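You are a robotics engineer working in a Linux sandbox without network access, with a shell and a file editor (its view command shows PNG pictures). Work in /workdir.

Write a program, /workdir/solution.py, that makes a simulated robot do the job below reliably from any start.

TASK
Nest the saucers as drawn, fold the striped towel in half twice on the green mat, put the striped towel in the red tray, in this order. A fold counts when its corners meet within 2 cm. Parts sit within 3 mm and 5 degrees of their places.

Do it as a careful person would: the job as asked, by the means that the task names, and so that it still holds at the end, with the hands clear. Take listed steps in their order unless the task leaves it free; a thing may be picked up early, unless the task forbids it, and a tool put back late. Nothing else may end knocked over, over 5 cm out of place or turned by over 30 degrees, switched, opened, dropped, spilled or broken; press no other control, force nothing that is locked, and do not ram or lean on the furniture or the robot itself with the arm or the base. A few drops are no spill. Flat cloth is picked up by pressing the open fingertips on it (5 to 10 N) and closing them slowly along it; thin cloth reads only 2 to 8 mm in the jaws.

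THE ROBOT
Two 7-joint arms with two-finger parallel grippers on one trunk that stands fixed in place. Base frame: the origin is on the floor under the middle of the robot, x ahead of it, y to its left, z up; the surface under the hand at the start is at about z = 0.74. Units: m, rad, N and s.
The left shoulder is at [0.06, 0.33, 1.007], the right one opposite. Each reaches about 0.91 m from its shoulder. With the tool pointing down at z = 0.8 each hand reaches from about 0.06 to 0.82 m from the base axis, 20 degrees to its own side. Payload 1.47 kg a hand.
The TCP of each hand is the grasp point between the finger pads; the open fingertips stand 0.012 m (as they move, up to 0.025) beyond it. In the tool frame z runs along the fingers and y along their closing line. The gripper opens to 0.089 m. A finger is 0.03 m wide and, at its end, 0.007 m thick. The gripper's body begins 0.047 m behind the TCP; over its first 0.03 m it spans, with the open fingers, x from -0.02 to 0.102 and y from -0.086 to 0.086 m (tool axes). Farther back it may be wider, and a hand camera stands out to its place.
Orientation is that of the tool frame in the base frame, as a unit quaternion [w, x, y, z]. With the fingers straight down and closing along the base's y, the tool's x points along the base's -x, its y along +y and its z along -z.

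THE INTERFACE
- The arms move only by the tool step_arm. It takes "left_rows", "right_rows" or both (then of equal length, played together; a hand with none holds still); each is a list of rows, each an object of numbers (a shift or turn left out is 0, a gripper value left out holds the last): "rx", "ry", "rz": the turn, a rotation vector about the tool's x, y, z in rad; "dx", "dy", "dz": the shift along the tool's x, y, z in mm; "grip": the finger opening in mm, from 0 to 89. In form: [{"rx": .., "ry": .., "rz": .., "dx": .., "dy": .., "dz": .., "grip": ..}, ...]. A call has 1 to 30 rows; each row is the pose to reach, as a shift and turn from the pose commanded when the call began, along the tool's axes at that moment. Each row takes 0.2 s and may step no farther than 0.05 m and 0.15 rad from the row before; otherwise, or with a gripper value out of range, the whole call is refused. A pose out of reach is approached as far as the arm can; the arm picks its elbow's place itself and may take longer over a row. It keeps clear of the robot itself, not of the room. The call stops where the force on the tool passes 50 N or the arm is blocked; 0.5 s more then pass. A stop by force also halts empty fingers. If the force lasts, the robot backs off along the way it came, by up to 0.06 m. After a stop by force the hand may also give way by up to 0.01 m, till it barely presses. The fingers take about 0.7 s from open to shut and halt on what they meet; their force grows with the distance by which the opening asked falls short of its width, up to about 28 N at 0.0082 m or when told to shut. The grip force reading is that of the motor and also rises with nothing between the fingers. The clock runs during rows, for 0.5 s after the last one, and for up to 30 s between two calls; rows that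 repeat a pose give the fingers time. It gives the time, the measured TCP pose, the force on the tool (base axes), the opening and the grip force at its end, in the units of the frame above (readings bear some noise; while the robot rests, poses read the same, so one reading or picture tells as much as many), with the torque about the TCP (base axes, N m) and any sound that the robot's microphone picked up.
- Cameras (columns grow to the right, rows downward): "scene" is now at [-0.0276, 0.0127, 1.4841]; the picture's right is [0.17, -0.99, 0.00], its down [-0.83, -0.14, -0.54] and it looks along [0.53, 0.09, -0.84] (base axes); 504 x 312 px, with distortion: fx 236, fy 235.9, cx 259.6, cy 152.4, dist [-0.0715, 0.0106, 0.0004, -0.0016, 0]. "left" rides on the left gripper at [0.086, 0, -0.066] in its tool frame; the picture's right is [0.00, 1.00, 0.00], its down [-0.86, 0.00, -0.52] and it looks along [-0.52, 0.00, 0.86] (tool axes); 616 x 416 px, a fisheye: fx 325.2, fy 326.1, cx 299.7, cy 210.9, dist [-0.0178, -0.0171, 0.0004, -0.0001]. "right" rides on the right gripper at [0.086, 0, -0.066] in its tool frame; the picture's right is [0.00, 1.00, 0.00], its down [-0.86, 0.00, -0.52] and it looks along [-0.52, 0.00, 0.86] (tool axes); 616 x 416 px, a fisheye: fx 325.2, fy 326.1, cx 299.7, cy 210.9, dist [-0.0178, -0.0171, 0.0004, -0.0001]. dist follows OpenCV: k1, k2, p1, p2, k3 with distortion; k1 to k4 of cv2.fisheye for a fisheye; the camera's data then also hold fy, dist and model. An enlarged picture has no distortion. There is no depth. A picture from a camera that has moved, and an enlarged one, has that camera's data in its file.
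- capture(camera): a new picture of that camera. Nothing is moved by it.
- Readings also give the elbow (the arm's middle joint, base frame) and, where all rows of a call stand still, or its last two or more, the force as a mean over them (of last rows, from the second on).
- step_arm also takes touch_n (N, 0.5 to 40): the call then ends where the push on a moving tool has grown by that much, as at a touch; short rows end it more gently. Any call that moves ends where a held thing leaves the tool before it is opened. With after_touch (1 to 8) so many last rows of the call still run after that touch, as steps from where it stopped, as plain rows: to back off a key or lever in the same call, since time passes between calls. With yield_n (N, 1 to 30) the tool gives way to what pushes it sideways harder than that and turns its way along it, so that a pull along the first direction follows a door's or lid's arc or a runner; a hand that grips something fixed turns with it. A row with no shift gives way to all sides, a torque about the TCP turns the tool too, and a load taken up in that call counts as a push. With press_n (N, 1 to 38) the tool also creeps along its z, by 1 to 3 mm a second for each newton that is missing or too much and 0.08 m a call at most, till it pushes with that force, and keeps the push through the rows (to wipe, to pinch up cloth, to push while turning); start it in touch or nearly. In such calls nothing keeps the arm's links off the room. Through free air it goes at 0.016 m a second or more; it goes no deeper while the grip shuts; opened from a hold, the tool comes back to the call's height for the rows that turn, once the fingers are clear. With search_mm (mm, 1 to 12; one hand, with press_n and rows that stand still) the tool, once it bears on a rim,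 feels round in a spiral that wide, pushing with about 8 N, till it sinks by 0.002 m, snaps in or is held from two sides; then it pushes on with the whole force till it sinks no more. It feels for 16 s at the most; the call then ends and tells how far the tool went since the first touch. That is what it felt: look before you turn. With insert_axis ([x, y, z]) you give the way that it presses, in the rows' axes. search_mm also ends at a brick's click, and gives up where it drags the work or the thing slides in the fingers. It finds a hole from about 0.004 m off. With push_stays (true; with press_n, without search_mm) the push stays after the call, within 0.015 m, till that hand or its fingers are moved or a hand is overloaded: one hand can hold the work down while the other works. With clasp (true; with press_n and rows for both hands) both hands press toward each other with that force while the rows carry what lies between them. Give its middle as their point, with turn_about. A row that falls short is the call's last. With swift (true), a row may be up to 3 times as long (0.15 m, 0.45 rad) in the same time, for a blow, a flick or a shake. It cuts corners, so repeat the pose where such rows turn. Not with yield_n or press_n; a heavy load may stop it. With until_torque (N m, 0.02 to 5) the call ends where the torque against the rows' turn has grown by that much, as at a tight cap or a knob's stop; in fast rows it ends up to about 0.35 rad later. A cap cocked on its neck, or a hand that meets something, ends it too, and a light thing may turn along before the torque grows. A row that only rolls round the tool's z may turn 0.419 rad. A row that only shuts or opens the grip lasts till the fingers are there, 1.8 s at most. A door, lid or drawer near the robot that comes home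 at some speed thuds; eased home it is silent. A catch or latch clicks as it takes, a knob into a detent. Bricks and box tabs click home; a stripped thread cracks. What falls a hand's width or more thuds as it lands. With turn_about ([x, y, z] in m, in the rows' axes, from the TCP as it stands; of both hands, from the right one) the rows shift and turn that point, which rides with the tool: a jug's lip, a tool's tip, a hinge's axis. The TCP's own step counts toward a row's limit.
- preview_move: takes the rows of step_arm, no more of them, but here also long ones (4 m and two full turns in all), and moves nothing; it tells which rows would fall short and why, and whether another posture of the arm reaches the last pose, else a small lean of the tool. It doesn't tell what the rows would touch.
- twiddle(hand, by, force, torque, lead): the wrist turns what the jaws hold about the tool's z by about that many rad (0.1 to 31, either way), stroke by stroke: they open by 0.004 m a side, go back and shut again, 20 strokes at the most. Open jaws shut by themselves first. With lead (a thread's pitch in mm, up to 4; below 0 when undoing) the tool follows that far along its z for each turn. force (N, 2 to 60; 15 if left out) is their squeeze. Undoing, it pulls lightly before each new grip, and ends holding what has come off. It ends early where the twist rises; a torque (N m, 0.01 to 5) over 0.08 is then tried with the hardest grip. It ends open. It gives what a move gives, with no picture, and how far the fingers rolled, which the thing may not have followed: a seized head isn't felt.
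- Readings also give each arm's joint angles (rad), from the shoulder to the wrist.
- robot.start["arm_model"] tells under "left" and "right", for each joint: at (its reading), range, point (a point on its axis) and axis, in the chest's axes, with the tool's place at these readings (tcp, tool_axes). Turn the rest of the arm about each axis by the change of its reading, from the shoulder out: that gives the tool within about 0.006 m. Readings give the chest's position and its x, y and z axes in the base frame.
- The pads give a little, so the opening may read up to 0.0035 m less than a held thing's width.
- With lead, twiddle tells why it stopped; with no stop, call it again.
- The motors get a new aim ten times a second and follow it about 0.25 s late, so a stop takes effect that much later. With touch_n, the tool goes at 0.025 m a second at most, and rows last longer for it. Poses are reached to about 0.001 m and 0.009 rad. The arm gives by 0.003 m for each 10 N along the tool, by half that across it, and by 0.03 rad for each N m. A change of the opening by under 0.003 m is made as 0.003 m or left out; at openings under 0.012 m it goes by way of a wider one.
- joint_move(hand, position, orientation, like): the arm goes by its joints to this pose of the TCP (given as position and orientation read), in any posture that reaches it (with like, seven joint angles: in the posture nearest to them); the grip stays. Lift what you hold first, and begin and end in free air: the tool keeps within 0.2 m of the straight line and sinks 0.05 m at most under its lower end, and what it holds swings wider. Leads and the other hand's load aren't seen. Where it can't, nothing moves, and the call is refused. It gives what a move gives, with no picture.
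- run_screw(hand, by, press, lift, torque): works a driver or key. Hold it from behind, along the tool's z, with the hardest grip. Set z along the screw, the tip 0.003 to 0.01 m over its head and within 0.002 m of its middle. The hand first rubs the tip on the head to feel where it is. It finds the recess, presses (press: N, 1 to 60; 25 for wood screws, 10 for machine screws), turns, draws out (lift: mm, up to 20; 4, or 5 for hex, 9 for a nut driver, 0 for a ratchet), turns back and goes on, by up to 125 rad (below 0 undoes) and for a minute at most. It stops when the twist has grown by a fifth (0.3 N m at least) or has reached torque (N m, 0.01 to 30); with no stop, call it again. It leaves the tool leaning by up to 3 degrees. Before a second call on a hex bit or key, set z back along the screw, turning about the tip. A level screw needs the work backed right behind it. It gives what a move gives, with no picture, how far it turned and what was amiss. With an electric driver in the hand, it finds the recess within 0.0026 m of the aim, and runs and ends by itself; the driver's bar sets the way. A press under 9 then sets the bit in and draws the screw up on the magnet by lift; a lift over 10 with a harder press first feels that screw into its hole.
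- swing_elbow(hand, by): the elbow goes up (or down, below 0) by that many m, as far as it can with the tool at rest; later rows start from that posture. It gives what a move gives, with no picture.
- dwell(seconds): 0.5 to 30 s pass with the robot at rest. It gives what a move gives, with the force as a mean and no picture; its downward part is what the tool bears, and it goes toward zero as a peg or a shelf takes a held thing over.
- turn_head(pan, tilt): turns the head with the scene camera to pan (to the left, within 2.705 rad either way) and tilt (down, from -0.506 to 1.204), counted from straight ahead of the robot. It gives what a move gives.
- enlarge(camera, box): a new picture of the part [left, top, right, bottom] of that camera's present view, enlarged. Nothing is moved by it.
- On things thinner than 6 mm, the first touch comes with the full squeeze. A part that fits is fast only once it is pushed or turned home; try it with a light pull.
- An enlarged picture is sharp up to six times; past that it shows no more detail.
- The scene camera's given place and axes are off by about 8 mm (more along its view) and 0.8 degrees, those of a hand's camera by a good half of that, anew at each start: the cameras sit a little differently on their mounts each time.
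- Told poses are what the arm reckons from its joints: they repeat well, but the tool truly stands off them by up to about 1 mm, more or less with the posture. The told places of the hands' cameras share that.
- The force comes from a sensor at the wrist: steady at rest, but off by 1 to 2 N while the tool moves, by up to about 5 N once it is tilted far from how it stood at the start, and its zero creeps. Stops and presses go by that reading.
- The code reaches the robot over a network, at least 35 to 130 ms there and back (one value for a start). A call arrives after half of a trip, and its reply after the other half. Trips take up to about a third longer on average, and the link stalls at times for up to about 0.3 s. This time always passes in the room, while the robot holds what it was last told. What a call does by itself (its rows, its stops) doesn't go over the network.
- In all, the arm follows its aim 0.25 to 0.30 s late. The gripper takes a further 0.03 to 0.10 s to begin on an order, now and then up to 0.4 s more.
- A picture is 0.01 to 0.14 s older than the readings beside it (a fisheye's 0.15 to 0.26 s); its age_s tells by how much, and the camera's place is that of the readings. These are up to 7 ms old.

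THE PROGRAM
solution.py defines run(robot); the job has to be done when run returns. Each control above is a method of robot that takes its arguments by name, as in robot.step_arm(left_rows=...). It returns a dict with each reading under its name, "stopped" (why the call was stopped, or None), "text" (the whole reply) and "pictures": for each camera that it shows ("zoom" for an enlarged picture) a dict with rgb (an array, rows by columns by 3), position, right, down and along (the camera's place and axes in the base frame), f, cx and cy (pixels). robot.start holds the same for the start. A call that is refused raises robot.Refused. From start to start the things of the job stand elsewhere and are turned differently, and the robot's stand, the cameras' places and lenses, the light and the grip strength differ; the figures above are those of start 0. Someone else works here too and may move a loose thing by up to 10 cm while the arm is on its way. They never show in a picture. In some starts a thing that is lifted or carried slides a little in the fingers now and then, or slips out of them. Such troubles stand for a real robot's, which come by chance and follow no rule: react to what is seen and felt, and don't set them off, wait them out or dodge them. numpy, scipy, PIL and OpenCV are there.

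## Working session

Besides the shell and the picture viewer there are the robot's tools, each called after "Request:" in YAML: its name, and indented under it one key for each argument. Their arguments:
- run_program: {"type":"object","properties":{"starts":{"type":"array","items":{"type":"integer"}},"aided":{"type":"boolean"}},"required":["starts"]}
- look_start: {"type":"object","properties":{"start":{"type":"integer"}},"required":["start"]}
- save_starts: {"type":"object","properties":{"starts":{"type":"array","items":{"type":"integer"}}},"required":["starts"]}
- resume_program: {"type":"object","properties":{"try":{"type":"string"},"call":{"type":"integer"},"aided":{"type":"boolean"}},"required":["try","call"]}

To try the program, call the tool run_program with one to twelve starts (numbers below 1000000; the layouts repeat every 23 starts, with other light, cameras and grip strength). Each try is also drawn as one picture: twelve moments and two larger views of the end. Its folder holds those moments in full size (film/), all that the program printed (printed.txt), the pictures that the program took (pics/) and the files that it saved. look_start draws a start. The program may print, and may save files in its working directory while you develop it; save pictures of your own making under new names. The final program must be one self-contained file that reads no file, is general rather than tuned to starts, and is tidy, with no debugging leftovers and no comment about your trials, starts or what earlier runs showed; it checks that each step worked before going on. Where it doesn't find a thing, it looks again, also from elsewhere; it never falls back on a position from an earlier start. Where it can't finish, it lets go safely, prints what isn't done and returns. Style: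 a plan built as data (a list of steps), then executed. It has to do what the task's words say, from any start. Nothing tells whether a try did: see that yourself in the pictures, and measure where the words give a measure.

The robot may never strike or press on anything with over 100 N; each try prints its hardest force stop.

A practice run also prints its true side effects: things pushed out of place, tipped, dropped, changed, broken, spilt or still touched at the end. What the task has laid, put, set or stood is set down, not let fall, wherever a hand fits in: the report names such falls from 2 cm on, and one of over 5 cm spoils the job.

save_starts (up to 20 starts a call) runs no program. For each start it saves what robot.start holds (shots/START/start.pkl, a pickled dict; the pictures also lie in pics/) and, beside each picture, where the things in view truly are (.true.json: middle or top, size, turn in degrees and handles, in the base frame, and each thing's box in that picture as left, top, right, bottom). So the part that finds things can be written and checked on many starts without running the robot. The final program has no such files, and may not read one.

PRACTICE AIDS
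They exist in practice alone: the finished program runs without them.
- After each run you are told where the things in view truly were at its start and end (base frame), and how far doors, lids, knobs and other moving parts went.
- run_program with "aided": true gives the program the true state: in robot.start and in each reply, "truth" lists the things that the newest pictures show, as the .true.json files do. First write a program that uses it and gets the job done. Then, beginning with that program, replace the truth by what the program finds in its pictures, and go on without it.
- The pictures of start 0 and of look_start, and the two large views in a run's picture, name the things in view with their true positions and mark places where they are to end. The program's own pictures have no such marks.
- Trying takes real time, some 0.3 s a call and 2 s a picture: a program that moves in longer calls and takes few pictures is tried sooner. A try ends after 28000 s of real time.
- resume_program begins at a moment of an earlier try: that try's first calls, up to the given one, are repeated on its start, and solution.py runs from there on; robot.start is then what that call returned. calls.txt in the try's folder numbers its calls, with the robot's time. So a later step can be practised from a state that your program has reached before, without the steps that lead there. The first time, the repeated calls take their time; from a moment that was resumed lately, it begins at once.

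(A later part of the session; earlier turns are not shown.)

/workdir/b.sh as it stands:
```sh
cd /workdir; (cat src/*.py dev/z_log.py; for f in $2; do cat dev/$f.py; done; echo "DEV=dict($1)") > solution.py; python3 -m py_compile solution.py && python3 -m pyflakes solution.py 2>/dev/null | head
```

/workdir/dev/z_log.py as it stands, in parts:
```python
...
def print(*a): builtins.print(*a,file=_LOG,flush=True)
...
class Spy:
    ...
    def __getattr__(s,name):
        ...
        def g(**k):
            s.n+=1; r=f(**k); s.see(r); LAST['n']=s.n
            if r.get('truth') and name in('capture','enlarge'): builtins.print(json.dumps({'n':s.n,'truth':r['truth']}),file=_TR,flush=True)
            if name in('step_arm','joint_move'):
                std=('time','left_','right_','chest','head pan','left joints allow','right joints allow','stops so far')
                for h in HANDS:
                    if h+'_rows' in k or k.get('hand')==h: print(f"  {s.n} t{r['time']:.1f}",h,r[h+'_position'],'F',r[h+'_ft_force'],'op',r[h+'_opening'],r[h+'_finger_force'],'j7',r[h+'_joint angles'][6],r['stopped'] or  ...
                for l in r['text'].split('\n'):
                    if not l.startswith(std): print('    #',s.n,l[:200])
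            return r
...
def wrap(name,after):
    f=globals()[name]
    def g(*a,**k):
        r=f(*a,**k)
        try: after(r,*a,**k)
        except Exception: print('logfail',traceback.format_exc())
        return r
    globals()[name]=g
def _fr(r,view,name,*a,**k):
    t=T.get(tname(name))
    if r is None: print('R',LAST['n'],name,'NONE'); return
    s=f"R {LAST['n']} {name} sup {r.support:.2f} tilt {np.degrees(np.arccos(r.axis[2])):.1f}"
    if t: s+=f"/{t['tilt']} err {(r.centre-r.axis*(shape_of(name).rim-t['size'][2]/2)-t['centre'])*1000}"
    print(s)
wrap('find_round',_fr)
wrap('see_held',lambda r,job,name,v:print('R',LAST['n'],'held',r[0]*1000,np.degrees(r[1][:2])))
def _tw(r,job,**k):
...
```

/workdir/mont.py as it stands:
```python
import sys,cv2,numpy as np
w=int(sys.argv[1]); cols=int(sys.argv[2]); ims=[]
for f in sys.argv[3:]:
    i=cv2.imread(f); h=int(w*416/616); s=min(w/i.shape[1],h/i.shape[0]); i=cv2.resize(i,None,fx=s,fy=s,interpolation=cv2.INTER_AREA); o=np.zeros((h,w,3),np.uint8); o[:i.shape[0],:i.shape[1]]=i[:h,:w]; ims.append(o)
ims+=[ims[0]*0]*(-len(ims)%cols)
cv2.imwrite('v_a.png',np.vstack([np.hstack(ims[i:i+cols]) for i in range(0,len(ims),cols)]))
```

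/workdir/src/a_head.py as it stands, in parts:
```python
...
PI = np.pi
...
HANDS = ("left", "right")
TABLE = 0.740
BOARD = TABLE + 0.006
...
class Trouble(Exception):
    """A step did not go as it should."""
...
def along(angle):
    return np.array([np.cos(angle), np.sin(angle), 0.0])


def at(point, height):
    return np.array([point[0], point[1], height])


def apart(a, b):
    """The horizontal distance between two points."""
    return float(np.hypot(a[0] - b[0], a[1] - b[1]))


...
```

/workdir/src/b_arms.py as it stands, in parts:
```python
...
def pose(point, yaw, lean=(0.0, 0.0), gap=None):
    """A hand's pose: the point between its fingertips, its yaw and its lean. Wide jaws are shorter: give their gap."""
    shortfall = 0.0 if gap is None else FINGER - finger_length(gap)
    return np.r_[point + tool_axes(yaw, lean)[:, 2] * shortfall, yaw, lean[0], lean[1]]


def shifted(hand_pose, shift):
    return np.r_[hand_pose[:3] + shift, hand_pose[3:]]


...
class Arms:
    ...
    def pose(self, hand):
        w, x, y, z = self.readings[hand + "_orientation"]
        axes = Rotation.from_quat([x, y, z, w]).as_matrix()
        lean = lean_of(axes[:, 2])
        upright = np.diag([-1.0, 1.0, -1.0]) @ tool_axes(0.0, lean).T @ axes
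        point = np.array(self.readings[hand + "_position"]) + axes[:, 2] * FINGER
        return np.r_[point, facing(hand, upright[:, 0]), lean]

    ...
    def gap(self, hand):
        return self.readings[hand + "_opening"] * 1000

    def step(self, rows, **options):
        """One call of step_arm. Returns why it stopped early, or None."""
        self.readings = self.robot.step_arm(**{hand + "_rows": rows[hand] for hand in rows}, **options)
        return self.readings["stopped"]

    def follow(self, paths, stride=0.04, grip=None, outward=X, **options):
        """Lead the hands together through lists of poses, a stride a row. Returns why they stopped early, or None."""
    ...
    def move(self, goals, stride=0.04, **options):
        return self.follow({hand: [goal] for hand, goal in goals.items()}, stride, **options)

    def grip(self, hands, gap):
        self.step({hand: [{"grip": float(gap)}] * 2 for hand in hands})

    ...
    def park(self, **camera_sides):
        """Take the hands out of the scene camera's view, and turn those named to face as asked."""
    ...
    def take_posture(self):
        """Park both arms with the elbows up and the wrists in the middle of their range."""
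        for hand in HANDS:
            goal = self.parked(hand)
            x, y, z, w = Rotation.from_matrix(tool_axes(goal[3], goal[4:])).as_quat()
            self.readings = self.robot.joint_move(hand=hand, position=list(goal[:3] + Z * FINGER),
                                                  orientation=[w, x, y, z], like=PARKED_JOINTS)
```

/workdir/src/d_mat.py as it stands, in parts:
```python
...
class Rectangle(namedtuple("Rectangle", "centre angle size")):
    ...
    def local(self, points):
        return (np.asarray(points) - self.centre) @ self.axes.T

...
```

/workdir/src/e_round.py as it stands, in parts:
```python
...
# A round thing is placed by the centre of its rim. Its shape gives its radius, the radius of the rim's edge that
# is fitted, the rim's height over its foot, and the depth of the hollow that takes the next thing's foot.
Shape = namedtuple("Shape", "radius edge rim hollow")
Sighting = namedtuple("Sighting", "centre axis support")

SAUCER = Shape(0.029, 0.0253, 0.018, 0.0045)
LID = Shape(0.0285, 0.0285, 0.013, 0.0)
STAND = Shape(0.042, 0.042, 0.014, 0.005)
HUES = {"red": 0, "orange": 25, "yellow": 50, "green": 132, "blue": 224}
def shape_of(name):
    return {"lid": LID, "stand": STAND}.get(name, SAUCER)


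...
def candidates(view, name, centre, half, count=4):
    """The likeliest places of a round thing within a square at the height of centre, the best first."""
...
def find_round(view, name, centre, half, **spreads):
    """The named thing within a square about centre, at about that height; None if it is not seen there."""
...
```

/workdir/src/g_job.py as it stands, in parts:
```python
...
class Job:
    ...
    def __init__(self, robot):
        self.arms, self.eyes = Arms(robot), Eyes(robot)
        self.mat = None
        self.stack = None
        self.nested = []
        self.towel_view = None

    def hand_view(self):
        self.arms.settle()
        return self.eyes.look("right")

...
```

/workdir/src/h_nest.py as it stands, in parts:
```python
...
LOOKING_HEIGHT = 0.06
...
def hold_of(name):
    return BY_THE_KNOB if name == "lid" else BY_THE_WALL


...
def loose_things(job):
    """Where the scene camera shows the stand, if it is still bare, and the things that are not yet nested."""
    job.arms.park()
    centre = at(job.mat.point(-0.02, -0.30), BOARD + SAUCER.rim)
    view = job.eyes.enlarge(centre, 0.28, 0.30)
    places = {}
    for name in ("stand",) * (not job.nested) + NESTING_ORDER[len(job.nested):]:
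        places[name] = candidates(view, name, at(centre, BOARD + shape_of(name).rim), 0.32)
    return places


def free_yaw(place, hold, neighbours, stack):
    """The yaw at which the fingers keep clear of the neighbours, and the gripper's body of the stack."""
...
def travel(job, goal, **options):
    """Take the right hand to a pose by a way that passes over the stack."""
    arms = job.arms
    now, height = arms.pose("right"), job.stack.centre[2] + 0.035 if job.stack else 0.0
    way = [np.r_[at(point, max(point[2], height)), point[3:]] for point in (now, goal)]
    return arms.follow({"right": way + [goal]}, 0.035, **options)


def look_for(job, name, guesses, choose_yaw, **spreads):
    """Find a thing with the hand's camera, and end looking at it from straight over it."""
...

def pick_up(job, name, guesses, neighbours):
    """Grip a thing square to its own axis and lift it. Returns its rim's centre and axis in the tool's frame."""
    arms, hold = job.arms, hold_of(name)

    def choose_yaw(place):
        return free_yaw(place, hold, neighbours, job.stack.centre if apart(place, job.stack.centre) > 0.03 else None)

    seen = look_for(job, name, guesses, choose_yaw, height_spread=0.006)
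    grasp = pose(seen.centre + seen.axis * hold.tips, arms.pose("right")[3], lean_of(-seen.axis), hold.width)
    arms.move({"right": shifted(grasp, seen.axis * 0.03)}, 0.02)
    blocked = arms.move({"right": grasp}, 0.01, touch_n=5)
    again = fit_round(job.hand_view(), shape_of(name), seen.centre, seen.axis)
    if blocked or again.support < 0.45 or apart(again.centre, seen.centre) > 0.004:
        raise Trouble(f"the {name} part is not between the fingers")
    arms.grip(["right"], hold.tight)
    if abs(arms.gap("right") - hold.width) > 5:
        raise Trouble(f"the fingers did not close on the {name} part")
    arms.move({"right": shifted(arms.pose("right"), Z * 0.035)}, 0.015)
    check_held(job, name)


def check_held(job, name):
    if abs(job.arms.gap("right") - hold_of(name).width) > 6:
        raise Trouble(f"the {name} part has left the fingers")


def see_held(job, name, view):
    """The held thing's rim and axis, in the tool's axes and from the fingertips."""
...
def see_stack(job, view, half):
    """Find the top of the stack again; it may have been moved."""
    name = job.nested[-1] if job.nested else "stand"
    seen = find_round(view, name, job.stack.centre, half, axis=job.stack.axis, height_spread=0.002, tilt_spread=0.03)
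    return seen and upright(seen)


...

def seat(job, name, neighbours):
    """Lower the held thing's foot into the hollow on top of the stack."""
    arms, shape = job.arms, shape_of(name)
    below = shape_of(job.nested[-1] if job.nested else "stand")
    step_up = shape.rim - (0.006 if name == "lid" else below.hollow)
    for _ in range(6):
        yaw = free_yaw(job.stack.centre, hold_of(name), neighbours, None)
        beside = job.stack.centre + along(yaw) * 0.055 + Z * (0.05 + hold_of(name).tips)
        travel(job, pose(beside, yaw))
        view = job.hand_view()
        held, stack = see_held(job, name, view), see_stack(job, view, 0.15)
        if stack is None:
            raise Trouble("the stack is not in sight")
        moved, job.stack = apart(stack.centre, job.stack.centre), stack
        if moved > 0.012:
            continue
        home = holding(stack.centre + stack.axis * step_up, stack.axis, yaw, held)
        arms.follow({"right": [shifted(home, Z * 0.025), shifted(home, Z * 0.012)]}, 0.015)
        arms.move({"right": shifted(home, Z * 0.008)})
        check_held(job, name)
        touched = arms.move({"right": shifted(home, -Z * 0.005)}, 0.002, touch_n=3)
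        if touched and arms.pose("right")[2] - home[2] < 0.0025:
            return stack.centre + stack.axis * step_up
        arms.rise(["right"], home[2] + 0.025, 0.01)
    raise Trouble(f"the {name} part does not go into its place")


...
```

```bash
cd /workdir && cut -c1-200 runs/086_start0/log.txt | head -70; ls runs/086_start0/pics/*.png | sed 's/.*\///; s/.png//' | tr '\n' ' '
```

```text
STEP 0 survey the table t=0
  1 t3.2 left [0.3995, 0.5003, 1.0041] F [-0.2, 0.2, 0.2] op 0.0887 0.0 j7 -0.449 
  2 t6.4 right [0.3998, -0.5, 1.0041] F [-0.1, -0.1, 0.4] op 0.0887 0.0 j7 -0.445 
  8 t12.7 right [0.479, -0.0679, 0.983] F [0.5, -0.3, 0.3] op 0.0887 0.1 j7 2.187 
  11 t17.2 right [0.4605, -0.0672, 0.9841] F [0.0, -0.1, 0.1] op 0.0887 0.2 j7 0.604 
  14 t21.8 right [0.4797, -0.0687, 0.9835] F [-0.1, -0.7, 0.2] op 0.0887 0.1 j7 -0.937 
  17 t25.7 right [0.5097, -0.0676, 0.9242] F [0.1, 0.0, 0.4] op 0.0887 0.1 j7 -2.053 
C mat [475,50] [0.1 0.2] {'right': array([ 1.6,  3. , -0.4, -0.3,  0.3,  0.1]), 'scene': array([ 3.1,  2. , -6.6, -0.1,  0.6, -0.6])}
STEP 19 nest the blue part t=27
  20 t28.7 right [0.5092, -0.2073, 0.9634] F [-0.2, -0.3, 0.0] op 0.0887 0.1 j7 -2.601 
  21 t31.0 right [0.4006, -0.4998, 1.0051] F [-0.2, 0.8, 0.1] op 0.0887 0.1 j7 -3.065 
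  23 t35.1 right [0.6031, -0.2547, 0.8433] F [0.0, -0.3, 0.2] op 0.076 0.0 j7 -1.574 
R 25 stand sup 0.90 tilt 0.4/0 err [ 1.1 -4.3 -7. ]
  26 t39.3 right [0.3323, -0.3523, 0.8476] F [0.1, -0.2, 0.1] op 0.076 0.1 j7 -1.351 
R 28 blue sup 0.92 tilt 1.5/0 err [1.2 1.3 1.3]
  29 t41.9 right [0.3314, -0.3518, 0.8054] F [0.2, 0.0, 0.4] op 0.076 0.0 j7 -1.363 
  30 t43.8 right [0.331, -0.3515, 0.7751] F [0.0, -0.4, 0.4] op 0.076 0.0 j7 -1.389 
  33 t46.5 right [0.3316, -0.3521, 0.7752] F [0.4, -0.2, 0.5] op 0.058 27.5 j7 -1.389 
  34 t47.8 right [0.332, -0.3513, 0.8105] F [0.2, 0.1, -0.3] op 0.058 28.7 j7 -1.36 
  35 t50.7 right [0.6042, -0.3158, 0.8143] F [0.0, -0.4, -0.2] op 0.0576 27.6 j7 -1.731 
R 37 held [  0.6   1.1 -13.2] [0.1 0.3]
R 37 stand sup 0.93 tilt 0.7/0 err [ 0.6 -1.2 -5.7]
  38 t53.7 right [0.605, -0.2587, 0.7904] F [0.2, 0.0, -0.1] op 0.0576 27.9 j7 -1.639 
  39 t54.6 right [0.6042, -0.2588, 0.7874] F [1.1, 0.5, 1.9] op 0.0576 28.0 j7 -1.642 
  40 t55.8 right [0.6035, -0.2585, 0.7857] F [0.4, 0.2, 0.2] op 0.0576 27.7 j7 -1.634 stopped in row 3 (right hand): the force on the tool changed by as much as was asked; the commanded pose now lies 
    # 40 stopped in row 3 (right hand): the force on the tool changed by as much as was asked; the commanded pose now lies on the row's line, as far along as the tool got
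  41 t56.9 right [0.6032, -0.2591, 0.8035] F [0.3, -0.1, -0.4] op 0.0576 28.2 j7 -1.618 
  42 t58.4 right [0.6044, -0.3136, 0.8168] F [0.2, 0.1, -0.2] op 0.0576 28.0 j7 -1.707 
R 44 held [  0.6   1.3 -13.5] [1.6 0.1]
R 44 stand sup 1.00 tilt 0.6/0 err [ 0.8 -1.3 -5.7]
  45 t61.5 right [0.6037, -0.2613, 0.7901] F [0.4, -0.5, -0.3] op 0.0576 27.8 j7 -1.667 
  46 t62.3 right [0.604, -0.2604, 0.7867] F [0.5, 1.2, 2.4] op 0.0576 27.4 j7 -1.681 
  47 t63.6 right [0.6031, -0.2613, 0.7849] F [0.4, 0.1, 1.2] op 0.0576 28.1 j7 -1.679 stopped in row 3 (right hand): the force on the tool changed by as much as was asked; the commanded pose now lies 
    # 47 stopped in row 3 (right hand): the force on the tool changed by as much as was asked; the commanded pose now lies on the row's line, as far along as the tool got
  48 t64.7 right [0.6035, -0.2613, 0.803] F [0.3, 0.1, -0.1] op 0.0576 27.2 j7 -1.663 
  49 t66.2 right [0.6035, -0.3154, 0.8171] F [0.5, -0.2, 0.1] op 0.0576 27.8 j7 -1.702 
R 51 held [  0.8   0.8 -13.2] [2. 0.]
R 51 stand sup 1.00 tilt 0.6/0 err [ 0.8 -1.1 -5.7]
  52 t69.2 right [0.6034, -0.2633, 0.7907] F [0.2, 0.0, 0.0] op 0.0576 27.3 j7 -1.677 
  53 t70.1 right [0.6033, -0.2623, 0.7871] F [0.1, 0.8, 1.8] op 0.0576 28.1 j7 -1.672 
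  54 t71.4 right [0.6026, -0.2627, 0.7848] F [0.2, 0.1, 1.2] op 0.0576 27.8 j7 -1.672 stopped in row 3 (right hand): the force on the tool changed by as much as was asked; the commanded pose now lies 
    # 54 stopped in row 3 (right hand): the force on the tool changed by as much as was asked; the commanded pose now lies on the row's line, as far along as the tool got
  55 t72.5 right [0.6022, -0.2631, 0.8027] F [-0.1, -0.4, -0.1] op 0.0576 28.4 j7 -1.655 
  56 t74.0 right [0.603, -0.3178, 0.8169] F [-0.1, -0.3, 0.1] op 0.0576 27.9 j7 -1.712 
R 58 held [  1.1   1.2 -13.2] [1.8 0.3]
R 58 stand sup 1.00 tilt 0.7/0 err [ 1.  -1.4 -6.1]
  59 t77.0 right [0.602, -0.2648, 0.79] F [0.0, -0.4, 0.2] op 0.0576 28.2 j7 -1.684 
  60 t77.9 right [0.6016, -0.2637, 0.7867] F [0.1, 1.1, 2.6] op 0.0576 27.6 j7 -1.669 
  61 t79.2 right [0.6017, -0.2641, 0.7856] F [0.0, 0.4, 1.3] op 0.0576 28.1 j7 -1.669 stopped in row 3 (right hand): the force on the tool changed by as much as was asked; the commanded pose now lies 
    # 61 stopped in row 3 (right hand): the force on the tool changed by as much as was asked; the commanded pose now lies on the row's line, as far along as the tool got
  62 t80.3 right [0.6012, -0.265, 0.8026] F [-0.1, -0.1, -0.2] op 0.0576 27.9 j7 -1.653 
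  63 t81.8 right [0.6018, -0.3184, 0.8166] F [0.0, 0.1, -0.1] op 0.0576 27.5 j7 -1.724 
R 65 held [  0.9   1.1 -13.1] [ 3.2 -0.2]
R 65 stand sup 0.99 tilt 0.6/0 err [ 0.3 -1.5 -5.9]
  66 t84.9 right [0.6022, -0.2675, 0.7903] F [0.1, -0.5, 0.2] op 0.0576 28.2 j7 -1.716 
  67 t85.7 right [0.6005, -0.2657, 0.7862] F [0.6, 0.5, 1.2] op 0.0576 28.0 j7 -1.703 
  68 t86.9 right [0.6005, -0.2666, 0.7849] F [0.1, 0.3, 1.1] op 0.0576 27.5 j7 -1.705 stopped in row 3 (right hand): the force on the tool changed by as much as was asked; the commanded pose now lies 
    # 68 stopped in row 3 (right hand): the force on the tool changed by as much as was asked; the commanded pose now lies on the row's line, as far along as the tool got
  69 t88.0 right [0.6005, -0.2673, 0.8026] F [0.2, -0.3, 0.0] op 0.0576 27.4 j7 -1.688 
  70 t89.5 right [0.6, -0.3203, 0.8169] F [0.2, -0.2, -0.2] op 0.0576 27.7 j7 -1.728 
R 72 held [  1.    1.1 -13.1] [ 3. -0.]
R 72 stand sup 1.00 tilt 0.6/0 err [ 0.1 -1.3 -5.7]
  73 t92.5 right [0.6003, -0.2682, 0.7893] F [-0.1, -0.2, 0.4] op 0.0576 27.8 j7 -1.689 
  74 t93.4 right [0.6006, -0.2695, 0.7872] F [-0.1, 0.7, 2.2] op 0.0576 28.0 j7 -1.71 
  75 t94.6 right [0.6006, -0.2693, 0.7857] F [0.1, -0.1, -0.2] op 0.0576 27.9 j7 -1.709 stopped in row 3 (right hand): the force on the tool changed by as much as was asked; the commanded pose now lie
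    # 75 stopped in row 3 (right hand): the force on the tool changed by as much as was asked; the commanded pose now lies on the row's line, as far along as the tool got
  76 t95.7 right [0.6003, -0.2697, 0.8037] F [0.0, -0.6, -0.2] op 0.0576 27.7 j7 -1.691 
nest the blue part: the blue part does not go into its place
  77 t97.5 right [0.601, -0.2693, 0.7847] F [0.2, -0.3, 1.1] op 0.0576 28.0 j7 -1.707 stopped in row 3 (right hand): the force on the tool changed by as much as was asked; the commanded pose now lies 
    # 77 stopped in row 3 (right hand): the force on the tool changed by as much as was asked; the commanded pose now lies on the row's line, as far along as the tool got
000_left 000_right 000_scene 005_scene 007_scene 008_zoom 011_right 015_right 019_right 022_right 026_zoom 030_right 034_right 038_right 045_right 053_right 062_right 070_right 079_right 087_right 098_zoom 102_right 105_zoom 107_scene 108_zoom 
```

```bash
cd /workdir && python3 mont.py 616 2 runs/086_start0/pics/0{30,45}_right.png
```

```text
(no output)
```

View /workdir/v_a.png

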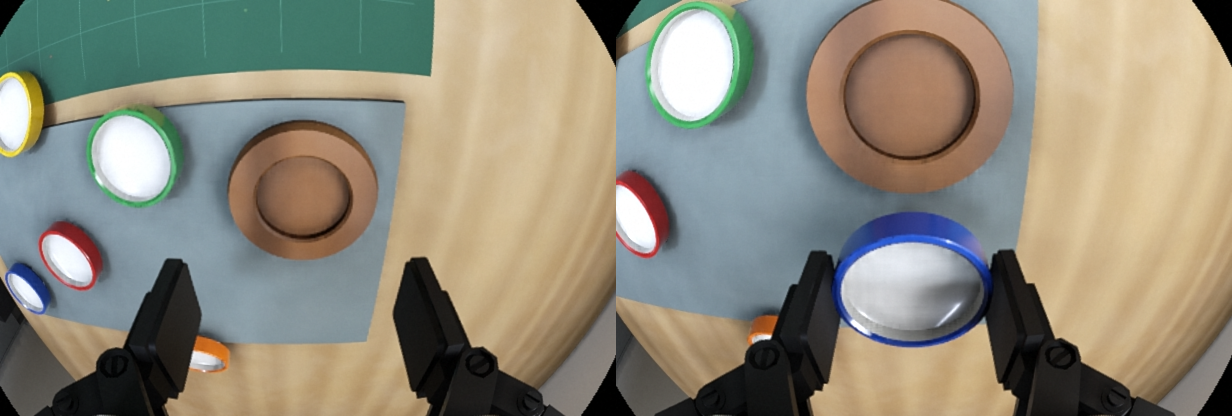

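```bash
cd /workdir && python3 - <<'E'
import re
def sub(p,a,b,n=1):
    p='/workdir/'+p; s=open(p).read(); assert a in s,(p,a); open(p,'w').write(s.replace(a,b))
sub('src/e_round.py','''# is fitted, the rim's height over its foot, and the depth of the hollow that takes the next thing's foot.
Shape = namedtuple("Shape", "radius edge rim hollow")''','''# is fitted, the rim's height over its foot, and the height of the seat that takes the next thing's foot.
Shape = namedtuple("Shape", "radius edge rim seat")''')
sub('src/e_round.py','0.018, 0.0045)','0.018, 0.0135)')
sub('src/e_round.py','STAND = Shape(0.042, 0.042, 0.014, 0.005)','STAND = Shape(0.042, 0.042, 0.0083, 0.009)')
sub('src/h_nest.py','step_up = shape.rim - (0.006 if name == "lid" else below.hollow)','step_up = below.seat - below.rim + shape.rim - (0.0015 if name == "lid" else 0.0)')
sub('src/h_nest.py','''[shifted(home, Z * 0.025), shifted(home, Z * 0.012)]}, 0.015)
        arms.move({"right": shifted(home, Z * 0.008)})''','''[shifted(home, Z * 0.025), shifted(home, Z * 0.012)]}, 0.015)
        arms.move({"right": shifted(home, Z * 0.009)})''')
sub('dev/z_log.py',"r['stopped'] or '')","(r['stopped'] or '')[:60])")
sub('dev/z_log.py',"'stops so far')","'stops so far','stopped in')")
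sub('dev/z_log.py',"r.axis*(shape_of(name).rim-t['size'][2]/2)","r.axis*(shape_of(name).rim-t['size'][2]/2)")
E
cat > ed.py <<'E'
def sub(p,a,b):
    p='/workdir/'+p; s=open(p).read(); assert a in s,(p,a); open(p,'w').write(s.replace(a,b))
E
sh b.sh "leaflet=1"
```

```text
(no output)
```

Request:
run_program:
  starts: [0]
  aided: true

```text
start 0: the program ran to its end; ended at 122 s after 90 calls; force stops 0; side effects: none; picture: runs/087_start0/film.png
truly, at the start (base frame, m): blue mixing saucer middle [0.33, -0.353, 0.755], turned -90.0 degrees; green mixing saucer middle [0.511, -0.228, 0.755], turned 159.0 degrees; yellow mixing saucer middle [0.411, -0.187, 0.752], turned 33.0 degrees; orange mixing saucer middle [0.51, -0.415, 0.753], turned 113.0 degrees; red mixing saucer middle [0.425, -0.304, 0.755], turned 93.0 degrees; saucer lid middle [0.313, -0.211, 0.76], turned 103.0 degrees; striped towel middle [0.398, 0.346, 0.742], its own corners [[0.582, 0.52, 0.745], [0.302, 0.575, 0.715], [0.216, 0.176, 0.722], [0.503, 0.114, 0.744]], 100% lying open; green mat top [0.475, 0.05, 0.74], turned -90.0 degrees; linen tray top [0.675, 0.425, 0.744], turned -90.0 degrees; red tray middle [0.675, 0.425, 0.752], turned -90.0 degrees; saucer board middle [0.475, -0.305, 0.743], turned -90.0 degrees; saucer stand middle [0.605, -0.257, 0.753], turned -90.0 degrees
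truly, at the end (base frame, m): blue mixing saucer middle [0.604, -0.266, 0.764], turned -90.0 degrees; green mixing saucer middle [0.511, -0.228, 0.755], turned 159.0 degrees; yellow mixing saucer middle [0.411, -0.187, 0.752], turned 33.0 degrees; orange mixing saucer middle [0.51, -0.415, 0.753], turned 113.0 degrees; red mixing saucer middle [0.425, -0.304, 0.755], turned 93.0 degrees; saucer lid middle [0.313, -0.211, 0.76], turned 103.0 degrees; striped towel middle [0.398, 0.346, 0.742], its own corners [[0.582, 0.52, 0.745], [0.302, 0.575, 0.715], [0.216, 0.176, 0.722], [0.503, 0.114, 0.744]], 100% lying open; green mat top [0.475, 0.05, 0.74], turned -90.0 degrees; linen tray top [0.675, 0.425, 0.744], turned -90.0 degrees; saucer board middle [0.475, -0.305, 0.743], turned -90.0 degrees; red tray middle [0.675, 0.425, 0.752], turned -90.0 degrees; saucer stand middle [0.604, -0.265, 0.753], turned -93.0 degrees
```

```bash
cd /workdir && d=$(ls -d runs/* | tail -1); grep -vE "^  [0-9]" $d/log.txt | cut -c1-220
```

```text
STEP 0 survey the table t=0
C mat [475,50] [0.1 0.2] {'right': array([ 2. ,  2.8, -0.5, -0.3,  0.2,  0.1]), 'scene': array([ 2.7,  2.7, -6.2, -0. ,  0.6, -0.6])}
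STEP 19 nest the blue part t=27
R 25 stand sup 0.89 tilt 0.4/0 err [ 1.1 -3.8 -1.1]
R 28 blue sup 0.92 tilt 1.2/0 err [1.1 1.5 1.5]
R 37 held [  0.2   1.3 -13. ] [0.2 0.1]
R 37 stand sup 0.92 tilt 0.7/0 err [ 0.9 -1.4  0.1]
R 44 held [  0.7   1.2 -12.9] [0.8 0.1]
R 44 stand sup 1.00 tilt 0.4/0 err [ 0.5 -1.4 -0.2]
R 51 held [  0.9   1.1 -13.1] [1.6 0.1]
R 51 stand sup 1.00 tilt 0.5/0 err [ 1.3 -1.6  0.1]
R 58 held [  0.4   1.2 -12.5] [ 1.8 -0. ]
R 58 stand sup 1.00 tilt 0.4/0 err [ 0.3 -1.3 -0.2]
R 65 held [  0.7   1.5 -12.6] [ 2.9 -0. ]
R 65 stand sup 1.00 tilt 0.5/0 err [ 1.4 -1.4 -0.1]
R 72 held [  0.8   1.3 -12.8] [ 2.9 -0. ]
R 72 stand sup 1.00 tilt 0.6/0 err [ 1.2 -1.  -0.1]
nest the blue part: the blue part does not go into its place
STEP 80 nest the blue part t=109
R 84 stand NONE
    # 85 right hand out of reach, approached as far as the arm can: row 11 (row 11: joint 2, 4 at its end (1 is at the shoulder); short by 0.024 m and 0.0 rad)
nest the blue part: the right hand does not get to [ 0.2 -0.3  0.8]
    # 86 right hand out of reach, approached as far as the arm can: row 1 (row 1: the arm would meet the robot's body; short by 0.018 m and 0.0 rad)
CRASH ['File "solution.py", line 192, in rise', 'File "solution.py", line 177, in move', 'File "solution.py", line 173, in follow'] <run_path>.Trouble: the right hand does not get to [ 0.2 -0.3  0.9]
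END max 504 [0,0,0][-280,55,-30][-366,-344,-23][-79,-406,-1] outline [-457,-250,-18][-170,-312,4][-91,94,5][-371,149,-25]
```

```bash
cd /workdir && d=$(ls -d runs/* | tail -1); grep -E "^  (3[89]|4[0-9]|5[0-5]|7[3-9]|8[0-6]) " $d/log.txt | cut -c1-120; grep -E "down|touch|NOTE   set" runs/085_start0/log.txt | cut -c1-150 | head -8; python3 - <<'E'
import json
for l in open('/workdir/runs/087_start0/truth.jsonl'):
    j=json.loads(l)
    if j['n'] in (37,44): print([(t['name'],t['centre'],t['foot_top_z']) for t in j['truth'] if 'blue' in t['name'] or 'stand' in t['name']])
E
```

```text
  38 t53.8 right [0.6048, -0.2579, 0.7967] F [0.1, 0.1, -0.3] op 0.058 27.4 j7 -1.632 
  39 t54.7 right [0.6047, -0.259, 0.793] F [0.2, -0.1, -0.3] op 0.058 28.0 j7 -1.637 
  40 t56.4 right [0.6042, -0.2586, 0.7874] F [0.2, 0.2, -0.1] op 0.058 27.8 j7 -1.641 stopped in row 5 (right hand): the
  41 t57.7 right [0.6042, -0.259, 0.8092] F [0.0, -0.1, -0.3] op 0.058 27.9 j7 -1.621 
  42 t59.2 right [0.6046, -0.3135, 0.8169] F [0.2, 0.0, -0.1] op 0.058 27.6 j7 -1.716 
  45 t62.2 right [0.6038, -0.2596, 0.7961] F [0.4, -0.1, -0.2] op 0.058 28.2 j7 -1.644 
  46 t63.1 right [0.605, -0.261, 0.7929] F [0.1, -0.3, -0.1] op 0.058 27.9 j7 -1.649 
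  47 t64.8 right [0.6043, -0.2607, 0.7878] F [0.3, 0.0, 0.0] op 0.058 28.3 j7 -1.649 stopped in row 5 (right hand): the 
  48 t66.1 right [0.6041, -0.2606, 0.8089] F [0.1, -0.2, -0.2] op 0.058 27.6 j7 -1.632 
  49 t67.6 right [0.6044, -0.3146, 0.8164] F [0.3, -0.4, -0.1] op 0.058 28.4 j7 -1.717 
  52 t70.7 right [0.6038, -0.2611, 0.7963] F [-0.2, 0.2, 0.1] op 0.058 27.8 j7 -1.66 
  53 t71.5 right [0.6038, -0.2627, 0.7926] F [0.0, -0.2, 0.2] op 0.058 27.2 j7 -1.656 
  54 t73.2 right [0.6045, -0.2615, 0.7869] F [0.0, 0.1, 0.0] op 0.058 27.9 j7 -1.674 stopped in row 5 (right hand): the 
  55 t74.5 right [0.6045, -0.2619, 0.8094] F [0.1, -0.3, -0.2] op 0.058 27.7 j7 -1.655 
  73 t96.3 right [0.6042, -0.2661, 0.7961] F [-0.2, -0.3, -0.1] op 0.058 27.5 j7 -1.676 
  74 t97.2 right [0.6038, -0.2662, 0.7931] F [0.2, -0.2, 0.3] op 0.058 27.6 j7 -1.667 
  75 t99.0 right [0.6036, -0.2661, 0.7875] F [0.3, -0.2, 0.1] op 0.058 27.7 j7 -1.696 stopped in row 6 (right hand): the
  76 t100.3 right [0.6029, -0.2659, 0.8093] F [-0.3, -0.3, 0.0] op 0.058 28.1 j7 -1.674 
  77 t102.3 right [0.604, -0.266, 0.7854] F [-0.3, -0.1, 1.2] op 0.058 27.8 j7 -1.691 stopped in row 4 (right hand): the
  78 t103.6 right [0.604, -0.266, 0.7853] F [-0.1, -0.1, 0.7] op 0.078 0.0 j7 -1.691 
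  79 t105.3 right [0.6032, -0.2662, 0.8936] F [0.1, -0.3, 0.7] op 0.078 0.1 j7 -1.597 
  80 t108.6 right [0.4016, -0.5009, 1.0041] F [-0.1, -0.2, 0.5] op 0.078 0.1 j7 -1.778 
  82 t114.7 right [0.1795, 0.0302, 0.8373] F [-0.1, -0.5, 0.5] op 0.0748 0.0 j7 -0.368 
  85 t119.6 right [0.1964, -0.295, 0.8388] F [0.1, -0.2, 0.8] op 0.0748 0.1 j7 -0.469 
  86 t120.5 right [0.1966, -0.2957, 0.8388] F [0.0, -0.3, 0.6] op 0.0748 0.1 j7 -0.466 
42.7 down right [0.6042, -0.2563, 0.7825] F [0.3, -0.1, 0.3] T [0.04, 0.04, -0.01] op 0.058 28.0 stopped in row 6 (right hand): the force on the tool 
    # down stopped in row 6 (right hand): the force on the tool changed by as much as was asked; the commanded pose now lies on the row's line, as far
NOTE   touch -0.9 [0.3, -0.1, 0.3]
NOTE   set [ 0.  1. 11.] 0 [0.755, 0.773]
60.2 down right [0.6037, -0.2567, 0.7952] F [0.2, 0.0, 0.6] T [-0.01, 0.03, 0.0] op 0.0576 27.7 stopped in row 6 (right hand): the force on the tool c
    # down stopped in row 6 (right hand): the force on the tool changed by as much as was asked; the commanded pose now lies on the row's line, as far
NOTE   touch -1.2 [0.2, 0.0, 0.6]
NOTE   set [-1.  0. 25.] 0 [0.769, 0.787]
[('blue mixing saucer', [0.605, -0.317, 0.795], [0.786, 0.804]), ('saucer stand', [0.605, -0.257, 0.753], [0.746, 0.76])]
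[('blue mixing saucer', [0.605, -0.314, 0.796], [0.787, 0.805]), ('saucer stand', [0.605, -0.258, 0.753], [0.746, 0.76])]
```

```bash
cd /workdir && python3 - <<'E'
from ed import sub
sub('src/e_round.py','STAND = Shape(0.042, 0.042, 0.0083, 0.009)','STAND = Shape(0.042, 0.0402, 0.014, 0.009)')
sub('src/h_nest.py','''        places[name] = candidates(view, name, at(centre, BOARD + shape_of(name).rim), 0.32)
''','''        found = candidates(view, name, at(centre, BOARD + shape_of(name).rim), 0.32)
        places[name] = [place for place in found if job.mat.local(place)[0] > -0.24]
''')
s=open('src/h_nest.py').read()
i=s.index('def pick_up'); j=s.index('    grasp = pose(')
s=s[:i]+'''def pick_up(job, name, seen):
    """Grip a thing square to its own axis and lift it."""
    arms, hold = job.arms, hold_of(name)
'''+s[j:]
i=s.index('def seat(')
s=s[:i]+'''def home_of(job, name):
    """Where the rim of a thing is when it sits on top of the stack."""
    below = shape_of(job.nested[-1] if job.nested else "stand")
    rise = below.seat - below.rim + shape_of(name).rim - (0.0015 if name == "lid" else 0.0)
    return job.stack.centre + job.stack.axis * rise


def sits_home(job, name, seen):
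    offset = seen.centre - home_of(job, name)
    return np.hypot(*offset[:2]) < 0.005 and abs(offset[2]) < 0.003 and seen.axis @ job.stack.axis > np.cos(0.065)


def seat(job, name, neighbours):
    """Lower the held thing's foot into the hollow on top of the stack."""
    arms = job.arms
    for _ in range(5):
        yaw = free_yaw(job.stack.centre, hold_of(name), neighbours, None)
        travel(job, pose(job.stack.centre + along(yaw) * 0.055 + Z * (0.05 + hold_of(name).tips), yaw))
        view = job.hand_view()
        held, stack = see_held(job, name, view), see_stack(job, view, 0.15)
        if stack is None:
            raise Trouble("the stack is not in sight")
        moved, job.stack = apart(stack.centre, job.stack.centre), stack
        if moved > 0.012:
            continue
        home = holding(home_of(job, name), stack.axis, yaw, held)
        arms.follow({"right": [shifted(home, Z * 0.025), shifted(home, Z * 0.012)]}, 0.015)
        arms.move({"right": shifted(home, Z * 0.009)})
        check_held(job, name)
        touched = arms.move({"right": shifted(home, -Z * 0.005)}, 0.002, touch_n=3)
        if touched and arms.pose("right")[2] - home[2] > 0.001:
            arms.press(["right"], 4)
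        if touched and arms.pose("right")[2] - home[2] < 0.002:
            return
        arms.rise(["right"], home[2] + 0.025, 0.01)
    raise Trouble(f"the {name} part does not go into its place")


def nest(job, name):
    """Put one saucer, or the lid, on the stack."""
    arms, hold = job.arms, hold_of(name)
    places = loose_things(job)
    neighbours = [found[0] for other, found in places.items() if found and other not in (name, "stand")]
    if not job.nested and name not in job.handled:
        job.stack = look_for(job, "stand", places["stand"], lambda place: -PI / 2, tilt_spread=0.03)

    def choose_yaw(place):
        return free_yaw(place, hold, neighbours, job.stack.centre if apart(place, job.stack.centre) > 0.03 else None)

    guesses = [home_of(job, name)] * (name in job.handled) + places[name]
    seen = look_for(job, name, guesses, choose_yaw, height_spread=0.006)
    if not sits_home(job, name, seen):
        pick_up(job, name, seen)
        job.handled.add(name)
        seat(job, name, neighbours)
        arms.grip(["right"], hold.wide)
        arms.rise(["right"], home_of(job, name)[2] + LOOKING_HEIGHT, 0.02)
        seen = find_round(job.hand_view(), name, home_of(job, name), 0.05, axis=job.stack.axis)
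        if seen is None or not sits_home(job, name, seen):
            raise Trouble(f"the {name} part does not sit in its place")
    job.stack = Sighting(at(seen.centre, home_of(job, name)[2]), job.stack.axis, seen.support)
    job.nested.append(name)


'''
open('src/h_nest.py','w').write(s)
sub('src/g_job.py','        self.nested = []\n','        self.nested = []\n        self.handled = set()\n')
sub('src/j_plan.py','''    for hand in HANDS:
        if 0.8 < arms.gap(hand) < 66 and arms.pose(hand)[2] < 0.97:
            arms.move({hand: np.r_[at(arms.pose(hand), TABLE), arms.pose(hand)[3:]]}, 0.01, touch_n=4)
            arms.grip([hand], arms.gap(hand) + 20)
    arms.park()
''','''    try:
        for hand in HANDS:
            if arms.holds(hand):
                arms.move({hand: np.r_[at(arms.pose(hand), TABLE), arms.pose(hand)[3:]]}, 0.01, touch_n=4)
                arms.grip([hand], min(arms.gap(hand) + 20, 89))
        arms.park()
    except (Trouble, arms.robot.Refused):
        arms.take_posture()
''')
sub('src/b_arms.py','''    def step(self, rows''','''    def holds(self, hand):
        return self.gap(hand) > 0.8 and self.readings[hand + "_finger_force"] > 3

    def step(self, rows''')
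sub('dev/z_log.py',"wrap('see_held'","""_seat=seat
def seat(job,name,nb):
    a=job.arms; mv=a.move; pr=a.press; H=[]
    global holding; h0=holding
    def holding(*x): H.append(h0(*x)); return H[-1]
    def move(g,*x,**k):
        r=mv(g,*x,**k)
        if 'touch_n' in k: print('R touch',bool(r),(a.pose('right')-H[-1])[:3]*1000)
        return r
    def press(*x): pr(*x); print('R pressed',(a.pose('right')-H[-1])[:3]*1000)
    a.move=move; a.press=press
    try: return _seat(job,name,nb)
    finally: a.move=mv; a.press=pr; holding=h0
wrap('see_held'""")
E
cat > lg.sh <<'E'
for d in $(ls -d runs/* | tail -${1:-1}); do echo "== $d"; grep -vE "^  [0-9]" $d/log.txt | grep -E "${2:-.}" | cut -c1-240 | tr -s ' '; done
E
sh b.sh "leaflet=1"
```

```text
(no output)
```

Request:
run_program:
  starts: [0]
  aided: true

```text
start 0: the program ran to its end; ended at 384 s after 241 calls; force stops 0; side effects: none; picture: runs/088_start0/film.png
truly, at the start (base frame, m): blue mixing saucer middle [0.33, -0.353, 0.755], turned -90.0 degrees; green mixing saucer middle [0.511, -0.228, 0.755], turned 159.0 degrees; yellow mixing saucer middle [0.411, -0.187, 0.752], turned 33.0 degrees; orange mixing saucer middle [0.51, -0.415, 0.753], turned 113.0 degrees; red mixing saucer middle [0.425, -0.304, 0.755], turned 93.0 degrees; saucer lid middle [0.313, -0.211, 0.76], turned 103.0 degrees; striped towel middle [0.398, 0.346, 0.742], its own corners [[0.582, 0.52, 0.745], [0.302, 0.575, 0.715], [0.216, 0.176, 0.722], [0.503, 0.114, 0.744]], 100% lying open; green mat top [0.475, 0.05, 0.74], turned -90.0 degrees; linen tray top [0.675, 0.425, 0.744], turned -90.0 degrees; red tray middle [0.675, 0.425, 0.752], turned -90.0 degrees; saucer board middle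 [0.475, -0.305, 0.743], turned -90.0 degrees; saucer stand middle [0.605, -0.257, 0.753], turned -90.0 degrees
truly, at the end (base frame, m): blue mixing saucer middle [0.603, -0.261, 0.764], turned -90.0 degrees; green mixing saucer middle [0.603, -0.261, 0.778], turned 123.0 degrees; yellow mixing saucer middle [0.602, -0.262, 0.791], turned 32.0 degrees; orange mixing saucer middle [0.602, -0.263, 0.805], turned 119.0 degrees; red mixing saucer middle [0.602, -0.264, 0.818], turned 162.0 degrees; saucer lid middle [0.601, -0.265, 0.835], turned 103.0 degrees; striped towel middle [0.687, 0.442, 0.75], its own corners [[0.582, 0.364, 0.745], [0.684, 0.506, 0.773], [0.589, 0.36, 0.748], [0.585, 0.368, 0.747]], 27% lying open; green mat top [0.475, 0.05, 0.74], turned -90.0 degrees; linen tray top [0.675, 0.425, 0.744], turned -90.0 degrees; saucer board middle [0.475, -0.305, 0.743], turned -90.0 degrees; red tray middle [0.675, 0.425, 0.752], turned -90.0 degrees; saucer stand middle [0.604, -0.26, 0.753], turned -91.0 degrees
```

```bash
cd /workdir && sh lg.sh
```

```text
== runs/088_start0
STEP 0 survey the table t=0
C mat [475,50] [0.2 0.3] {'right': array([ 1.8, 3.1, -0.3, -0.3, 0.2, 0.1]), 'scene': array([ 2.5, 2.4, -6.4, -0.1, 0.7, -0.6])}
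STEP 19 nest the blue part t=28
R 25 stand sup 0.93 tilt 0.3/0 err [ 1. -0.5 -0.3]
R 28 blue sup 0.92 tilt 1.2/0 err [0.9 1.3 1.4]
R 37 held [ 0.6 0.9 -13.1] [-0.3 0.1]
R 37 stand sup 1.00 tilt 0.3/0 err [ 0.7 -0.1 -0.3]
R touch True [ 0. -0. 3.1]
R pressed [-0.3 -0.6 1.5]
R 45 blue sup 0.97 tilt 0.7/0 err [0.4 0.7 1.8]
STEP 45 nest the green part t=63
R 51 green sup 1.00 tilt 0.7/0 err [0. 1.5 1.8]
R 60 held [ 0.3 1.2 -13.5] [ 0.5 -0.6]
R 60 blue sup 1.00 tilt 0.2/0 err [ 0.3 -0.2 1.2]
R touch True [0.4 0. 6.2]
R pressed [ 0.6 -0. 6.1]
R 68 held [ 0.5 1. -7.9] [0.5 0.1]
R 68 blue sup 1.00 tilt 0.5/0 err [ 1.1 -0. 1.1]
R touch True [-0.3 0.2 0.5]
R 75 green sup 0.96 tilt 0.7/0 err [0.5 1.8 1.5]
STEP 75 nest the yellow part t=101
R 81 yellow sup 1.00 tilt 6.4/9 err [0.7 1.5 2.2]
R 90 held [ -0.4 0.9 -11.5] [2.6 0.4]
R 90 green sup 1.00 tilt 0.6/0 err [0.2 0.9 1. ]
R touch True [-0.1 -0.1 -1. ]
R 97 yellow sup 0.97 tilt 0.4/0 err [0.9 0.7 1.2]
STEP 97 nest the orange part t=131
R 103 orange sup 0.93 tilt 11.2/11 err [1. 1.3 1.5]
R 112 held [ -0.2 1.3 -12.9] [0.1 0.3]
R 112 yellow sup 1.00 tilt 1.0/0 err [0.9 0. 0.7]
R touch True [0.2 0. 0.3]
R 119 orange sup 0.96 tilt 0.7/0 err [1.1 0.6 0.2]
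STEP 119 nest the red part t=160
R 124 red sup 0.94 tilt 0.9/0 err [1.2 1.4 1.7]
R 133 held [ -0.8 1.1 -11.7] [ 0.6 -0.2]
R 133 orange sup 1.00 tilt 0.3/0 err [ 1.1 0.5 -0.2]
R touch True [0.5 0.8 0.1]
R 140 red sup 1.00 tilt 0.2/0 err [0.3 1.1 0.7]
STEP 140 nest the lid part t=189
R 146 lid NONE
R 149 lid sup 1.00 tilt 0.7/0 err [1.4 2.4 1.7]
R 158 held [ 0.3 1.1 10.8] [1.6 1.7]
R 158 red sup 1.00 tilt 0.9/0 err [0.9 0.7 1.3]
R touch True [ 0.3 0.5 -1.1]
R 165 lid sup 1.00 tilt 1.4/0 err [1.7 2.4 1.4]
STEP 165 spread the towel on the mat t=227
W 167 seen [96,493][-201,420][-263,119][29,63] true [107,470,5][-173,525,-25][-259,126,-18][28,64,4] F414 N408 max504
W 178 seen [136,188][-165,193][-176,-230][129,-231] true [136,187,1][-162,194,1][-175,-228,2][124,-235,4] F422 N422 max519
STEP 178 crease the towel's corner t=252
W 179 seen [136,187][-165,193][-176,-230][129,-231] true [136,187,1][-162,194,1][-175,-228,2][124,-235,4] F422 N422 max519
STEP 186 fold the towel once t=264
W 191 seen [136,187][-143,192][-175,-230][127,-231] true [136,187,1][-142,190,1][-176,-225,2][123,-235,4] F422 N416 max517
W 207 seen [120,91][-183,91][-178,-119][122,-118] true [122,-118,1][-176,-112,3][-178,-116,5][117,-118,5] F6 N5 max300
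STEP 207 fold the towel again t=320
W 208 seen [120,91][-183,91][-178,-119][122,-119] true [122,-118,1][-176,-112,3][-178,-116,5][117,-118,5] F6 N5 max300
W 222 seen [147,85][-8,89][-19,-125][125,-114] true [119,-117,1][-14,-3,32][123,-112,4][114,-117,3] F5 N177 max178
STEP 222 put the towel in the tray t=350
W 223 seen [147,86][-7,89][-19,-124][125,-114] true [119,-117,1][-14,-3,32][123,-112,4][114,-117,3] F5 N177 max178
Done.
END max 177 [0,0,0][102,142,28][7,-4,3][3,4,2] outline [-100,77,10][-91,-62,5][111,-67,21][111,73,19]
```

```bash
cd /workdir && d=$(ls -d runs/* | tail -1); grep -E "^  (19[2-9]|2[0-3][0-9]) " $d/log.txt | cut -c1-110 | sed -n 14,48p; ls $d/pics/*.png | tail -12 | sed 's/.*\///' | tr '\n' ' '; python3 mont.py 400 3 $(ls $d/pics/*zoom.png | tail -9)
```

```text
  199 t297.4 right [0.5719, -0.089, 0.9862] F [-3.7, -0.2, 0.2] op 0.0024 27.6 j7 0.51 
  200 t303.3 left [0.323, 0.125, 0.7721] F [5.8, 0.5, 3.0] op 0.0024 27.6 j7 -2.78 
  200 t303.3 right [0.5694, 0.1281, 0.7706] F [-4.0, -1.4, 0.9] op 0.0024 27.5 j7 1.059 
  201 t305.4 left [0.3245, 0.1245, 0.7732] F [0.8, -0.4, 0.0] op 0.0252 0.1 j7 -2.779 
  201 t305.4 right [0.5688, 0.1282, 0.7717] F [1.2, -1.5, 1.4] op 0.0252 0.1 j7 1.058 
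  202 t306.9 left [0.3188, 0.1474, 0.8367] F [1.3, -0.7, -0.3] op 0.0252 0.1 j7 -2.562 
  202 t306.9 right [0.5543, 0.1471, 0.8351] F [0.9, -1.9, 0.3] op 0.0252 0.0 j7 1.096 
  203 t308.2 left [0.3195, 0.1475, 0.8929] F [1.2, -0.4, -0.2] op 0.0252 0.1 j7 -2.484 
  203 t308.2 right [0.5533, 0.1472, 0.8915] F [0.7, -1.4, 0.2] op 0.0252 0.1 j7 1.072 
  204 t309.9 left [0.3188, 0.2872, 0.9325] F [1.1, -0.8, -0.5] op 0.0252 0.1 j7 -2.74 
  204 t309.9 right [0.5526, 0.007, 0.9318] F [0.9, -1.5, 0.7] op 0.0252 0.1 j7 1.019 
  205 t315.3 left [0.3648, 0.4083, 0.9745] F [0.6, -0.4, -0.4] op 0.0252 0.0 j7 -0.653 
  205 t315.3 right [0.4649, -0.2819, 0.9738] F [0.6, -0.5, 0.4] op 0.0252 0.1 j7 1.244 
  206 t319.7 left [0.3997, 0.5002, 1.0037] F [0.5, 0.2, -0.1] op 0.0252 0.0 j7 1.14 
  206 t319.7 right [0.4007, -0.5005, 1.0046] F [0.2, -0.6, 0.2] op 0.0252 0.1 j7 1.264 
  209 t323.4 left [0.3011, 0.1015, 0.8245] F [0.6, 0.0, 0.4] op 0.0452 0.1 j7 2.143 
  209 t323.4 right [0.2963, -0.0453, 0.8228] F [0.1, -0.7, 0.9] op 0.0452 0.0 j7 2.466 
  210 t324.5 left [0.3018, 0.1015, 0.7941] F [0.6, 0.2, 0.4] op 0.0452 0.0 j7 2.222 
  210 t324.5 right [0.2962, -0.0468, 0.7942] F [0.1, -0.5, 0.4] op 0.0452 0.0 j7 2.527 
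  212 t325.8 left [0.3011, 0.1023, 0.7672] F [0.5, 0.0, 0.1] op 0.0452 0.1 j7 2.388 
  212 t325.8 right [0.2957, -0.0466, 0.7671] F [0.3, -0.4, 0.9] op 0.0452 0.0 j7 2.621 
  213 t327.4 left [0.3014, 0.102, 0.7655] F [0.8, -0.2, 0.3] op 0.0452 0.1 j7 2.421 
  213 t327.4 right [0.2971, -0.0464, 0.7648] F [-1.4, -2.3, 6.7] op 0.0456 0.8 j7 2.63 
  214 t330.6 left [0.3185, 0.1005, 0.7672] F [-2.3, -0.4, 8.1] op 0.0044 3.8 j7 2.683 
  214 t330.6 right [0.3134, -0.0453, 0.7673] F [-1.6, 0.6, 5.8] op 0.0032 5.5 j7 2.845 
  215 t332.2 left [0.3184, 0.102, 0.808] F [0.7, -0.4, -0.2] op 0.0027 28.0 j7 2.313 
  215 t332.2 right [0.3131, -0.0463, 0.8075] F [0.0, -0.2, 0.5] op 0.002 3.3 j7 2.651 
  216 t338.9 left [0.5845, 0.1016, 0.7767] F [0.4, -0.2, 1.1] op 0.0027 28.2 j7 2.044 
  216 t338.9 right [0.5887, -0.047, 0.7755] F [-0.2, 0.8, -0.1] op 0.002 3.3 j7 2.012 
  217 t340.1 left [0.5845, 0.1019, 0.7763] F [0.5, 0.0, -0.1] op 0.0299 0.0 j7 2.044 
  217 t340.1 right [0.5887, -0.0469, 0.7755] F [-0.3, 0.1, -0.4] op 0.0299 0.1 j7 2.012 
  218 t343.6 left [0.6272, 0.1009, 0.7779] F [0.8, -0.4, 0.2] op 0.0299 0.1 j7 2.208 
  218 t343.6 right [0.631, -0.0463, 0.7783] F [0.0, -0.5, 0.6] op 0.0299 0.0 j7 2.131 
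  219 t345.3 left [0.6268, 0.1016, 0.8931] F [0.5, 0.2, -0.1] op 0.0299 0.0 j7 2.133 
  219 t345.3 right [0.631, -0.0466, 0.8928] F [0.3, -0.9, 0.0] op 0.0299 0.0 j7 2.115 
225_zoom.png 228_zoom.png 243_zoom.png 244_zoom.png 247_zoom.png 260_zoom.png 261_zoom.png 262_zoom.png 265_zoom.png 277_zoom.png 279_scene.png 280_zoom.png 
```

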